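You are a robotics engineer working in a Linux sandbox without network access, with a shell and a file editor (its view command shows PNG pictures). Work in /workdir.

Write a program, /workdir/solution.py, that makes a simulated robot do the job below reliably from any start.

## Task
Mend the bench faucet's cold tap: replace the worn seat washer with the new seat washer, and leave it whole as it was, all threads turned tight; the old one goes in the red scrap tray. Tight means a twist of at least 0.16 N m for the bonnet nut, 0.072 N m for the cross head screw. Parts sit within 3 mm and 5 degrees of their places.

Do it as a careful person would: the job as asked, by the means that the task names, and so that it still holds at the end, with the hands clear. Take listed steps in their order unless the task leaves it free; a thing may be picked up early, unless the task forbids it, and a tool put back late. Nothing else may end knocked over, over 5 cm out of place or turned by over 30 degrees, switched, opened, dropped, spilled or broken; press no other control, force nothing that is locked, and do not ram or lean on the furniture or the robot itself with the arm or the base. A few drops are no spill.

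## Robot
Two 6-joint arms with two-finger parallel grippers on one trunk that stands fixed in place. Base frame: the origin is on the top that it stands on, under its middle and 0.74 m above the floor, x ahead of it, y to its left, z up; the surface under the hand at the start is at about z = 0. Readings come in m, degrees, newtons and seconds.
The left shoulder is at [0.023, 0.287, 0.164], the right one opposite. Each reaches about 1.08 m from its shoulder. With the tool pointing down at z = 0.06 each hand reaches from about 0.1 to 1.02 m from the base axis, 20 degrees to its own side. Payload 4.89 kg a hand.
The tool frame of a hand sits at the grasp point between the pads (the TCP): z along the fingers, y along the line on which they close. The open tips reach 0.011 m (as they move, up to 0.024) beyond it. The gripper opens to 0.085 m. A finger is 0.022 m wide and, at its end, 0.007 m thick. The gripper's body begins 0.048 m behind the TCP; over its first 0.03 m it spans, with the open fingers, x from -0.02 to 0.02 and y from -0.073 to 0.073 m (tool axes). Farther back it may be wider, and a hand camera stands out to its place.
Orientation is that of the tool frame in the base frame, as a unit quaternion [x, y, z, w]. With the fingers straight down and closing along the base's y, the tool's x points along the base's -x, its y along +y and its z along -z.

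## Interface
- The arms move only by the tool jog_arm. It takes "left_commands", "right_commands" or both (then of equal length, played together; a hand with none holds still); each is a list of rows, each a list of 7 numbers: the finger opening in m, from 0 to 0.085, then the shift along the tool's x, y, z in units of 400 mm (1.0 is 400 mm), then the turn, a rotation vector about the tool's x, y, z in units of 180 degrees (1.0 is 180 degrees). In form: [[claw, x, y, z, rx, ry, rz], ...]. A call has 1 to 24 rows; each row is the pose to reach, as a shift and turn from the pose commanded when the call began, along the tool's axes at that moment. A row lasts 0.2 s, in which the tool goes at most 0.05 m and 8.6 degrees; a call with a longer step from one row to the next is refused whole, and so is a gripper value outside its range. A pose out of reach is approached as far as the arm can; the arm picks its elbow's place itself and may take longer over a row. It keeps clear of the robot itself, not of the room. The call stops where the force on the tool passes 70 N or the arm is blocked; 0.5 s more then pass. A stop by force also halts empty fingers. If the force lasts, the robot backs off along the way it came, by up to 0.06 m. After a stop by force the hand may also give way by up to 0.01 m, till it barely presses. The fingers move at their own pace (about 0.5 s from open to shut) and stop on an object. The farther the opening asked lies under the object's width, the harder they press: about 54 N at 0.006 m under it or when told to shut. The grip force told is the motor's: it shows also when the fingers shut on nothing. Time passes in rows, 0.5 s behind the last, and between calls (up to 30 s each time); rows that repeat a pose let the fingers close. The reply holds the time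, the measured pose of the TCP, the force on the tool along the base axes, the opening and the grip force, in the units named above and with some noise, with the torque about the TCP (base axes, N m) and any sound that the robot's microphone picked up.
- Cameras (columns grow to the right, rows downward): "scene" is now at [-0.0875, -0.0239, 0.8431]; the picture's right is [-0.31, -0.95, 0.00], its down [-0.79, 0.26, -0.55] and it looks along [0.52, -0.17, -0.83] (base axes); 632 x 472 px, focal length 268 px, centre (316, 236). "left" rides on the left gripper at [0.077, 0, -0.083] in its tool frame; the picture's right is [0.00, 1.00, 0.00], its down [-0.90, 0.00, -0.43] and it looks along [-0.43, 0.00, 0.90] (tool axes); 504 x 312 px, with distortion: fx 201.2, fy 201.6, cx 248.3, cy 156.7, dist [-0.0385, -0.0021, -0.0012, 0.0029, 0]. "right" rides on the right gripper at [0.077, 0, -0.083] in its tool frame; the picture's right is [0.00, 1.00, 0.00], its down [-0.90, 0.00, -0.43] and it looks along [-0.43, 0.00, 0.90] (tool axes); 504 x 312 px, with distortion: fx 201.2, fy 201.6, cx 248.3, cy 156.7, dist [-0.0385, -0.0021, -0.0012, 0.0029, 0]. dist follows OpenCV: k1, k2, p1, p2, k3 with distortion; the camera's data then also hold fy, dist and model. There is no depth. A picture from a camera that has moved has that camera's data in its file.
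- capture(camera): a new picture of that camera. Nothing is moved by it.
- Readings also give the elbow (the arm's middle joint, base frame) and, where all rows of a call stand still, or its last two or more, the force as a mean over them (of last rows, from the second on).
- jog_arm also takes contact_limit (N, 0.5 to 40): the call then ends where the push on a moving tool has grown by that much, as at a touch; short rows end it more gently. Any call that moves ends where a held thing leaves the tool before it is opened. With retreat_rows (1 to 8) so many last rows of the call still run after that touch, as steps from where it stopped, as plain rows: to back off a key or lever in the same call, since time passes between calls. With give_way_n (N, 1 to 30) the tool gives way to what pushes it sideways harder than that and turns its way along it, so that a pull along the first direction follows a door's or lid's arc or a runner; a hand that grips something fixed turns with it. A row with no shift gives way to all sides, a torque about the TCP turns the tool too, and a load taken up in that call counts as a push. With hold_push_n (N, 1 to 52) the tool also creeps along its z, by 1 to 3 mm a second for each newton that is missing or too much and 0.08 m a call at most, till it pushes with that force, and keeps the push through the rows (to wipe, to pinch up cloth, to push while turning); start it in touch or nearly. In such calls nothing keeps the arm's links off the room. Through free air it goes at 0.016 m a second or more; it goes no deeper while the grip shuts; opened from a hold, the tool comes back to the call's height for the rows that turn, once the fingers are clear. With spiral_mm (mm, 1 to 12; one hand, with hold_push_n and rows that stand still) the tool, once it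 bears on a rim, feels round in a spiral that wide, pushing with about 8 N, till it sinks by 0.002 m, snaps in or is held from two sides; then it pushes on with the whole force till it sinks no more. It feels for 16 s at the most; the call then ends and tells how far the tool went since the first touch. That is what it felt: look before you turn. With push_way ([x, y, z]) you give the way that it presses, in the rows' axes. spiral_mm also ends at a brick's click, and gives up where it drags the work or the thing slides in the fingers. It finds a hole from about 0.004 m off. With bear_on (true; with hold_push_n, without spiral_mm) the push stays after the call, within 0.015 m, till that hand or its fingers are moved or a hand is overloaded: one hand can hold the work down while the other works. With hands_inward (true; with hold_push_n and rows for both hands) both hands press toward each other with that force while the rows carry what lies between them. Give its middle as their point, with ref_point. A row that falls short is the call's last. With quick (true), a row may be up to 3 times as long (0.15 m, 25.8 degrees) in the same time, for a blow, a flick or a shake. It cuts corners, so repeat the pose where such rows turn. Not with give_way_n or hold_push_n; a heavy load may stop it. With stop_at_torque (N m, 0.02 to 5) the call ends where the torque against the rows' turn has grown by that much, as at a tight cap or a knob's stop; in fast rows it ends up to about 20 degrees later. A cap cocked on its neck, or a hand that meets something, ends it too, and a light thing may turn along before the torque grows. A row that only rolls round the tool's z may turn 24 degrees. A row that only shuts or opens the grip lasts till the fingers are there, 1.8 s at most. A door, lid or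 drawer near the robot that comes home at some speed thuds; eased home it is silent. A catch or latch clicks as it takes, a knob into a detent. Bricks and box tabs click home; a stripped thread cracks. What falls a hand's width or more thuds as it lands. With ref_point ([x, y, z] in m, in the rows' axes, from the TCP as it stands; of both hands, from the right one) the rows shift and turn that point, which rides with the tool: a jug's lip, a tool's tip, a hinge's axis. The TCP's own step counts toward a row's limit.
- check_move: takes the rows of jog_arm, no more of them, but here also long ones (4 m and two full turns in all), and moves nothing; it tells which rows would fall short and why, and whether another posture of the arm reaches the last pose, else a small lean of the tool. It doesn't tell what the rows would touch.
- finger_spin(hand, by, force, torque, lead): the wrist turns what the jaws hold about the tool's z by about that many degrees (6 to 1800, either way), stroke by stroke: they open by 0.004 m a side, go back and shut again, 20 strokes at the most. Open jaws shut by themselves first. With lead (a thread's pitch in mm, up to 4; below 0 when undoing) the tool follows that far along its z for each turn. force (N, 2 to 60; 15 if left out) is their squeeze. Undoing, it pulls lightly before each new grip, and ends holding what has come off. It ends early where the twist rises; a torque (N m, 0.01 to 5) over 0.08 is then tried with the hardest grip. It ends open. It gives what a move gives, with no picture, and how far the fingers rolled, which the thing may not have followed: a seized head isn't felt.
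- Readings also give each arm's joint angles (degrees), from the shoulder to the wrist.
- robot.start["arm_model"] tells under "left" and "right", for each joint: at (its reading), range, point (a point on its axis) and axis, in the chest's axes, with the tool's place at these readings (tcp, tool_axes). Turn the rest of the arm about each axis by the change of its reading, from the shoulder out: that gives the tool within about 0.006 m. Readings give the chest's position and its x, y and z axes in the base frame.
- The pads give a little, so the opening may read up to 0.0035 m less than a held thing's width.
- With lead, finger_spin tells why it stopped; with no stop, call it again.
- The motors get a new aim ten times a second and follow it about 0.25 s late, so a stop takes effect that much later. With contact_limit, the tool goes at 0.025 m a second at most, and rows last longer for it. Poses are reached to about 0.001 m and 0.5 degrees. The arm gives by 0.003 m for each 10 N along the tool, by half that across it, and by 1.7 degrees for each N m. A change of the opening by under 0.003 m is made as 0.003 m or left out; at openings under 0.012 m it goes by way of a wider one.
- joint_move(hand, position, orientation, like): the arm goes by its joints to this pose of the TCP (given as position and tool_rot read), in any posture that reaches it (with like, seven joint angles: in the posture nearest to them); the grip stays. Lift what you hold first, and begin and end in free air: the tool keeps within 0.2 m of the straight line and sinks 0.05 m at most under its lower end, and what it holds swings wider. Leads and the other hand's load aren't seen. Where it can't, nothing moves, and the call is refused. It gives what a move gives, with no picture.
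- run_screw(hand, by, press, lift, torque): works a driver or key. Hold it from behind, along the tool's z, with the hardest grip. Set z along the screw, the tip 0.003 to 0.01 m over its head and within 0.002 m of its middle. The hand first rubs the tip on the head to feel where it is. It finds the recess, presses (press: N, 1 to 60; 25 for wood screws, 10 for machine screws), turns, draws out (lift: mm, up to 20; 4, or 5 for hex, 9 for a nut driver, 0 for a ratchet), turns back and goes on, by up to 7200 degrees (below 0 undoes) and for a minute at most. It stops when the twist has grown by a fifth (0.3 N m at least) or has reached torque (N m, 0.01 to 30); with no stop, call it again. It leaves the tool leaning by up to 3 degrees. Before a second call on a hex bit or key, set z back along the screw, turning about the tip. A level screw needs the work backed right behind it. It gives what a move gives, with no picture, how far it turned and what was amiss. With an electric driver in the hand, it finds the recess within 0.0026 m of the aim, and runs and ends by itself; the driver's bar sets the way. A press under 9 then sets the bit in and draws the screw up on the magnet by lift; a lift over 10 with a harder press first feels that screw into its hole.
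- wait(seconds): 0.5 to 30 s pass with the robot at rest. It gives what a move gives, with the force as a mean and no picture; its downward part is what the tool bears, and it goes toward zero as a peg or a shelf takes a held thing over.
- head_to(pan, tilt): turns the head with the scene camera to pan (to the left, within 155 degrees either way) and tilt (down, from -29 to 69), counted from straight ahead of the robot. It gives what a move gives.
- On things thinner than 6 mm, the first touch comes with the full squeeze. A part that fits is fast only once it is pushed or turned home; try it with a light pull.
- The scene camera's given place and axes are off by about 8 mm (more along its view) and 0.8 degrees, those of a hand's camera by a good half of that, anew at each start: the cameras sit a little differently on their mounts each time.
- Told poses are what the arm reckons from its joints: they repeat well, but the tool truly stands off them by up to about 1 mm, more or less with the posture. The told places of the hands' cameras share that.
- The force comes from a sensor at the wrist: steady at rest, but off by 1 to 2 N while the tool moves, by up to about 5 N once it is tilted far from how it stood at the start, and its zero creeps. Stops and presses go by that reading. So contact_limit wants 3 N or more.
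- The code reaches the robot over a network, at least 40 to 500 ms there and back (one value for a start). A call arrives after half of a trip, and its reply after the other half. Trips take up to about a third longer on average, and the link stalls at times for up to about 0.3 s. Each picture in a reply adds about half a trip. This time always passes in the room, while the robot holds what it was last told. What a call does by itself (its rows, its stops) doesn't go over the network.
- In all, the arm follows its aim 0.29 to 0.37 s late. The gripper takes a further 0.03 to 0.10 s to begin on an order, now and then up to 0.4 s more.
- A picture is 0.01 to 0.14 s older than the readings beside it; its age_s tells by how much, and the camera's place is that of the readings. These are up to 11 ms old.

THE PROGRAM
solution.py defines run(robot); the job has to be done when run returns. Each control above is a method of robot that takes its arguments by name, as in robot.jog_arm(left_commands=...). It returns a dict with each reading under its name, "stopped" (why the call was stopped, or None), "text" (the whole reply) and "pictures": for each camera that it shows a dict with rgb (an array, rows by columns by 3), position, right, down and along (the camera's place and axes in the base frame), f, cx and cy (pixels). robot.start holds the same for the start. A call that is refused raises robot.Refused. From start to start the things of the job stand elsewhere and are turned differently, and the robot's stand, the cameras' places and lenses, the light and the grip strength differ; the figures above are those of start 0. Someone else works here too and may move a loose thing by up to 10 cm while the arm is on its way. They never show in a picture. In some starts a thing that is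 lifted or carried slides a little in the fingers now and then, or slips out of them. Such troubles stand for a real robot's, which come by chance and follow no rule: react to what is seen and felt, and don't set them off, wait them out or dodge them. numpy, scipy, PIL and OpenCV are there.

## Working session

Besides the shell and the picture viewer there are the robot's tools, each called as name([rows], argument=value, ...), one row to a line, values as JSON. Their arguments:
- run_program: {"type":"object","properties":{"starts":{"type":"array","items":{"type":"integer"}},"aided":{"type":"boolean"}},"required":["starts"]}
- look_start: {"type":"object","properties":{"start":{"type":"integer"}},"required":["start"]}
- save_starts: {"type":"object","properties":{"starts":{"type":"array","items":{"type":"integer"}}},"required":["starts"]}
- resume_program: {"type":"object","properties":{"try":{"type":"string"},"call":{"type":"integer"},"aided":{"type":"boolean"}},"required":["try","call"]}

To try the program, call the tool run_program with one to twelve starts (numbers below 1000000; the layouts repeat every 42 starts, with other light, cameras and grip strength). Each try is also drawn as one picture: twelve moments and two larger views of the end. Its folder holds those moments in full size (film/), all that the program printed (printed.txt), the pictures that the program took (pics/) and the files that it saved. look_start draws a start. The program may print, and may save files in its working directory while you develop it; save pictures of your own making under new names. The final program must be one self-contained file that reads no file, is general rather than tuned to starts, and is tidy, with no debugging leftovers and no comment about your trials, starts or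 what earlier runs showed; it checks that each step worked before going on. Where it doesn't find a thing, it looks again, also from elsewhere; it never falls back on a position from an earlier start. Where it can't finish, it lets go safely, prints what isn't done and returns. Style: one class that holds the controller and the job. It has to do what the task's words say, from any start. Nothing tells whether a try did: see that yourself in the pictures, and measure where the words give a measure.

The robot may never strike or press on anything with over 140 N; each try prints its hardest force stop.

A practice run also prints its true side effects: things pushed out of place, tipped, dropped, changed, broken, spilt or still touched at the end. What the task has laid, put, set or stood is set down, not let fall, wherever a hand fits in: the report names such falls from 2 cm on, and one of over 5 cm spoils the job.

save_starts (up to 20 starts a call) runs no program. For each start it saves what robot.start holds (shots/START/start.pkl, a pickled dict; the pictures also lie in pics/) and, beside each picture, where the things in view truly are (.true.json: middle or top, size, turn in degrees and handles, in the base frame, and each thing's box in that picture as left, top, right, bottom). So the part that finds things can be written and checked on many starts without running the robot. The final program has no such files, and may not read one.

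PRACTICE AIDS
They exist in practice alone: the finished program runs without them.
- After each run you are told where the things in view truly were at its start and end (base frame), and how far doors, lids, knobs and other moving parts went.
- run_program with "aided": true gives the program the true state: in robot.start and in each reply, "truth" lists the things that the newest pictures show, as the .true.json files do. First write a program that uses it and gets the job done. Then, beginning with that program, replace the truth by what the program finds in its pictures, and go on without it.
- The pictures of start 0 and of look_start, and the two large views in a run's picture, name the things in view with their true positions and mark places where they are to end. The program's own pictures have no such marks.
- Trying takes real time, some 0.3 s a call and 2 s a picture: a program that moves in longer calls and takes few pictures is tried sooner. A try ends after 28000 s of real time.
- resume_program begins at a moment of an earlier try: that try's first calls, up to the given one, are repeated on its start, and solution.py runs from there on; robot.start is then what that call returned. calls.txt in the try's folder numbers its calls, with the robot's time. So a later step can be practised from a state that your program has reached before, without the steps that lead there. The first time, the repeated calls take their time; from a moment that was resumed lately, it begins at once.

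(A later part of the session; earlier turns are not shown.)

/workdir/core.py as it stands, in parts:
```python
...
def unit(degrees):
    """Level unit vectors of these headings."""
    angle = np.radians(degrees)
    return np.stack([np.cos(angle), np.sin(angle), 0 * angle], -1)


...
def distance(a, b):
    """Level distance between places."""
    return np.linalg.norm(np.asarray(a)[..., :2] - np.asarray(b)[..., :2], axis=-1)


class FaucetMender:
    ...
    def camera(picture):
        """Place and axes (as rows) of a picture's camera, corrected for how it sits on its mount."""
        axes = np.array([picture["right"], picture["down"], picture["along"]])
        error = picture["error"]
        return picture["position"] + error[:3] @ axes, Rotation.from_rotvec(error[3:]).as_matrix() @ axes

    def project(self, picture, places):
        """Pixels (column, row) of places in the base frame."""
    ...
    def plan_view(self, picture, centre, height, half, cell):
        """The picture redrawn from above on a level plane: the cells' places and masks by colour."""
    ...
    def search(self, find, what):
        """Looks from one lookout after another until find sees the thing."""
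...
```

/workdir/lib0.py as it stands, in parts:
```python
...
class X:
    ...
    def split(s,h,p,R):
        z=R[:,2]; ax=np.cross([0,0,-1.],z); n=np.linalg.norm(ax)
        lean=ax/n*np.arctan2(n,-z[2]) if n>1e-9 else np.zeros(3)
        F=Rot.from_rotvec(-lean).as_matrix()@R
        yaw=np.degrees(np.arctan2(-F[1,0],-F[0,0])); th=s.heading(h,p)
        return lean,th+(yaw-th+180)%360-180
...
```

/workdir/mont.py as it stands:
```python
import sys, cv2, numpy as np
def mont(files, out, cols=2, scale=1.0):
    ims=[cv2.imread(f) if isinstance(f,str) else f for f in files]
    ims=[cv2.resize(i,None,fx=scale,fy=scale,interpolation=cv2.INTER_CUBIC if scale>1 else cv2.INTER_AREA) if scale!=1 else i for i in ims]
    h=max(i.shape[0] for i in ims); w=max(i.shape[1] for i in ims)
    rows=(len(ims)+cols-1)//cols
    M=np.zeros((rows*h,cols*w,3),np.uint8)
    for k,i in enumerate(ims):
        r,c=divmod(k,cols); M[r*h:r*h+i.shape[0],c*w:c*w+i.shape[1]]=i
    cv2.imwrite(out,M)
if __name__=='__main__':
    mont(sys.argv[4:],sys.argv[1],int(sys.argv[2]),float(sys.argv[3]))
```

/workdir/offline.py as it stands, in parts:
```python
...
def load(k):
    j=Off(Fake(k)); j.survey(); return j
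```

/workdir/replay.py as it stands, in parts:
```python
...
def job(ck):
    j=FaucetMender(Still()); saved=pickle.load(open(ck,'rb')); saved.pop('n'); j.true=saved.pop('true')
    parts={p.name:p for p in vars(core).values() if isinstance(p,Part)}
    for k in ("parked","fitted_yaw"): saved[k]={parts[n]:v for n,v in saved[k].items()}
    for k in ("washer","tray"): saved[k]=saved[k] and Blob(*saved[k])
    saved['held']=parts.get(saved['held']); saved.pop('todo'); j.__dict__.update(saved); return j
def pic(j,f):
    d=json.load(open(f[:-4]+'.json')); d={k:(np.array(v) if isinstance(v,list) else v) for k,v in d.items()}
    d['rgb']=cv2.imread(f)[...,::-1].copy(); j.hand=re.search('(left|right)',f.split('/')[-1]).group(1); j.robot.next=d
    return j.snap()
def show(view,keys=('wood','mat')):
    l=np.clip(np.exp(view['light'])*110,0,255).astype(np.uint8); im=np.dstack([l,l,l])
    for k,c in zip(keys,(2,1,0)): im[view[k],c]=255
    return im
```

View /workdir/v/m.png

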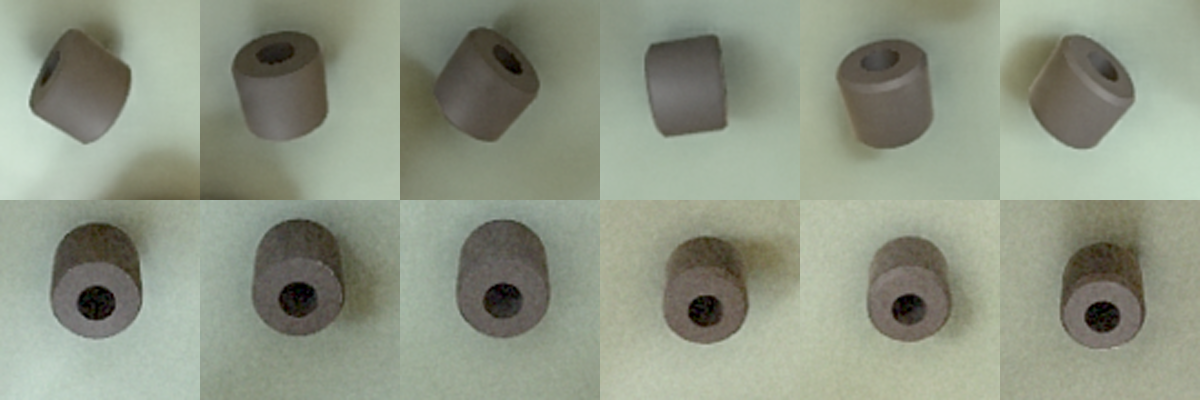

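View /workdir/v/m2.png

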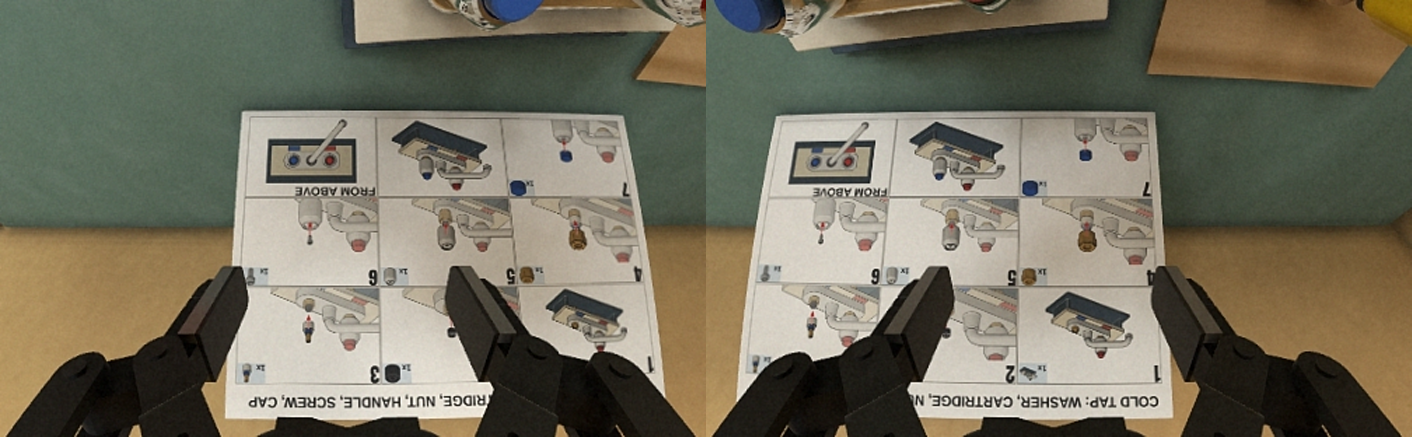

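```bash
cd /workdir && cat > t4.py <<'E'
import glob,pickle
from replay import *
from mont import mont
def bevel(self, picture, place):
    cell=0.0001
    view = self.plan_view(picture, place, 0.011, 0.016, cell)
    light = view["light"]
    grid = np.hypot(*np.mgrid[-40:41, -40:41]) * cell
    edge = (grid - 0.0028) * np.exp(-((grid - 0.0028) / 0.0004) ** 2)
    edge[edge>0] *= -edge[edge<0].sum()/edge[edge>0].sum()
    score = cv2.filter2D(light, -1, edge) * (ndimage.maximum_filter(light, 75) < light[distance(view["places"], place) > 0.012].mean() - 0.0)
    hole = view["places"][np.unravel_index(np.argmax(score), score.shape)]
    away = hole - self.camera(picture)[0]
    th=np.degrees(np.arctan2(np.hypot(*away[:2]),-away[2]))
    away = np.degrees(np.arctan2(away[1], away[0]))
    radii = np.arange(0.0045, 0.0095, 0.00005)
    def reach(turns):
        pts = hole + radii[:, None, None] * unit(away + turns)
        px = self.project(picture, pts).astype(np.float32)
        prof = np.exp(cv2.remap(picture["layers"][..., 2], px, None, cv2.INTER_LINEAR)).mean(1)
        return radii[np.argmax(ndimage.gaussian_filter1d(prof, 6, order=1))]
    far = reach(np.arange(-25., 26, 2)); l = reach(np.arange(85., 96, 2)); r = reach(-np.arange(85., 96, 2))
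    return far*1000, l*1000, r*1000, th, (hole-place)[:2]*1000, view, hole
if __name__=='__main__':
    j=job('runs/034_start20/x_ck272.pkl'); j.camera_error={}
    ims=[]
    for s in (20,2):
        run='runs/037_start%d'%s; c=pickle.load(open(run+'/x_c.pkl','rb')); j.tint={}
        for f in sorted(glob.glob(run+'/pics/*t.png'))[2:]:
            p=pic(j,f); d=np.linalg.norm(j.camera(p)[0]-c)
            if d<0.08:
                far,l,r,th,off,view,hole=bevel(j,p,c); print(s,'d %.3f th %.0f far %.2f l %.2f r %.2f  diff %.2f'%(d,th,far,l,r,far-(l+r)/2),off.round(1))
                im=show(view,()); k=((hole-view['places'][0,0])[:2]/0.0001).astype(int); cv2.circle(im,(int(k[1]),int(k[0])),28,(0,0,255)); cv2.circle(im,(int(k[1]),int(k[0])),70,(0,255,255)); ims.append(im)
    mont(ims,'v/m.png',4,0.8)
E
python t4.py
```

```text
20 d 0.075 th 33 far 6.10 l 6.65 r 6.65  diff -0.55 [0.4 3.1]
20 d 0.075 th 32 far 6.10 l 6.70 r 6.65  diff -0.57 [-1.6  3. ]
20 d 0.074 th 32 far 6.05 l 6.55 r 6.60  diff -0.52 [-2.7  1.4]
20 d 0.074 th 33 far 6.05 l 6.60 r 6.60  diff -0.55 [ 1.1 -1.4]
20 d 0.075 th 33 far 6.10 l 6.65 r 6.65  diff -0.55 [2.1 0.1]
2 d 0.075 th 34 far 5.60 l 6.00 r 6.40  diff -0.60 [0.9 1.4]
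2 d 0.076 th 34 far 5.45 l 6.20 r 6.30  diff -0.80 [0.2 1.9]
2 d 0.075 th 34 far 5.40 l 6.20 r 6.30  diff -0.85 [ 0.5 -0.1]
```

View /workdir/v/m.png

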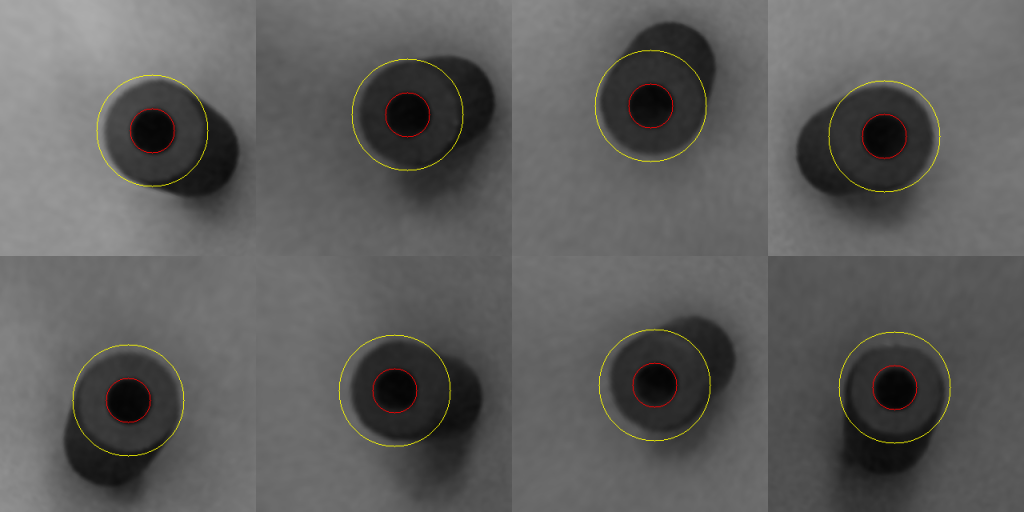

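```bash
cd /workdir && python - <<'E'
import glob,json,pickle
from replay import *
from mont import mont
j=job('runs/034_start20/x_ck272.pkl'); j.camera_error={}
ims=[]
run='runs/037_start24'; c=pickle.load(open(run+'/x_c.pkl','rb'))
for f in sorted(glob.glob(run+'/pics/*t.png')):
    p=pic(j,f); d=np.linalg.norm(j.camera(p)[0]-c); px=j.project(p,c)
    if d<0.085:
        im=cv2.imread(f); x,y=px.astype(int); g=cv2.GaussianBlur(im,(0,0),5)[y-30:y+30,x-30:x+30].sum(2); yy,xx=np.unravel_index(g.argmin(),g.shape); x+=(xx-30)//2;y+=(yy-30)//2
        q=im[y-34:y+34,x-34:x+34].astype(np.float32).mean(2); lo,hi=np.percentile(q,[1,70])
        ims.append(cv2.cvtColor(cv2.resize(np.clip((q-lo)/(hi-lo),0,1).__pow__(0.7).__mul__(255).astype(np.uint8),(408,408),interpolation=cv2.INTER_LANCZOS4),cv2.COLOR_GRAY2BGR))
mont(ims,'v/m.png',3)
E
```

```text
(no output)
```

View /workdir/v/m.png

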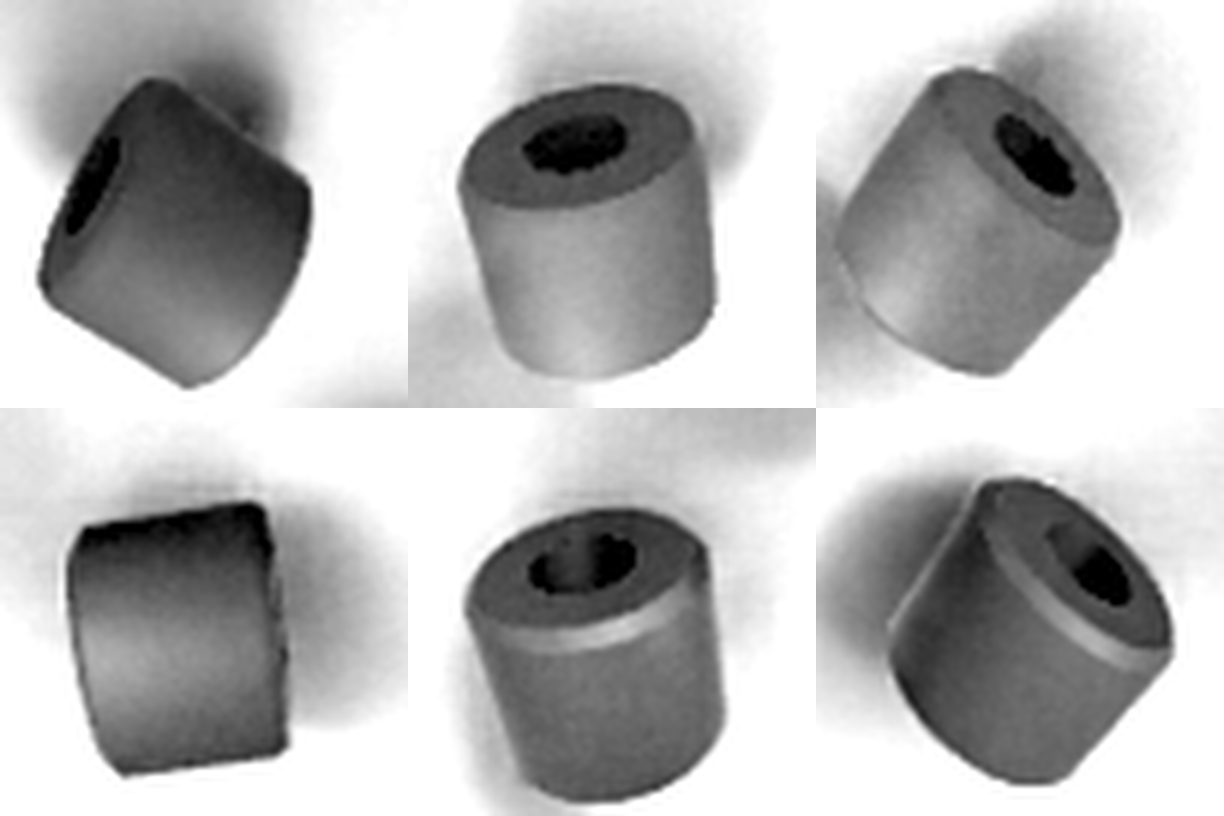

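```bash
cd /workdir && cat > data.py <<'E'
"pictures in which parked parts are in view: (job, picture file, {part: place})"
import glob,re,pickle
from replay import *
def cases(pattern):
    for run in sorted(glob.glob(pattern)):
        cks=sorted(glob.glob(run+'/x_ck*.pkl'),key=lambda f:int(re.search(r'ck(\d+)',f).group(1)))
        ns=[int(re.search(r'ck(\d+)',f).group(1)) for f in cks]
        calls=[int(l.split()[0]) for l in open(run+'/x_log.txt') if ' capture ' in l]
        files=[f for f in sorted(glob.glob(run+'/pics/*t.png')) if '/000_' not in f][-len(calls):]
        for n,f in zip(calls,files):
            k=sum(m<n for m in ns)
            if 0<k<len(cks):
                j=job(cks[k-1]); nxt=job(cks[k])
                parts={p:v for p,v in j.parked.items() if p in nxt.parked}
                if parts: yield j,f,parts
E
python - <<'E'
from data import *
from mont import mont
import collections
ims=collections.defaultdict(list); vals=collections.defaultdict(list)
for j,f,parts in cases('runs/034_*'):
    p=pic(j,f)
    for part,pl in parts.items():
        c=np.r_[pl[:2],0.012]; px=j.project(p,c); d=np.linalg.norm(j.camera(p)[0]-c)
        if 40<px[0]<464 and 25<px[1]<185 and d<0.42 and not any(r==f.split('/')[1] for r,_ in ims[part.name]):
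            v=j.plan_view(p,c,0.015,0.05,0.0007); px=j.project(p,v['places']).astype(np.float32)
            rgb=cv2.remap(p['rgb'][...,::-1].copy(),px,None,cv2.INTER_LINEAR)
            m=np.zeros_like(rgb); m[~v['mat']]=255
            ims[part.name].append((f.split('/')[1],np.vstack([rgb,m])))
out=[]
for k,v in ims.items(): print(k,len(v)); out+=[i for _,i in v[:8]]+[np.zeros_like(v[0][1])]*(8-len(v[:8]))
mont(out,'v/m.png',8)
E
```

```text
blue cap 3
cartridge 2
bonnet nut 3
handle 2
```

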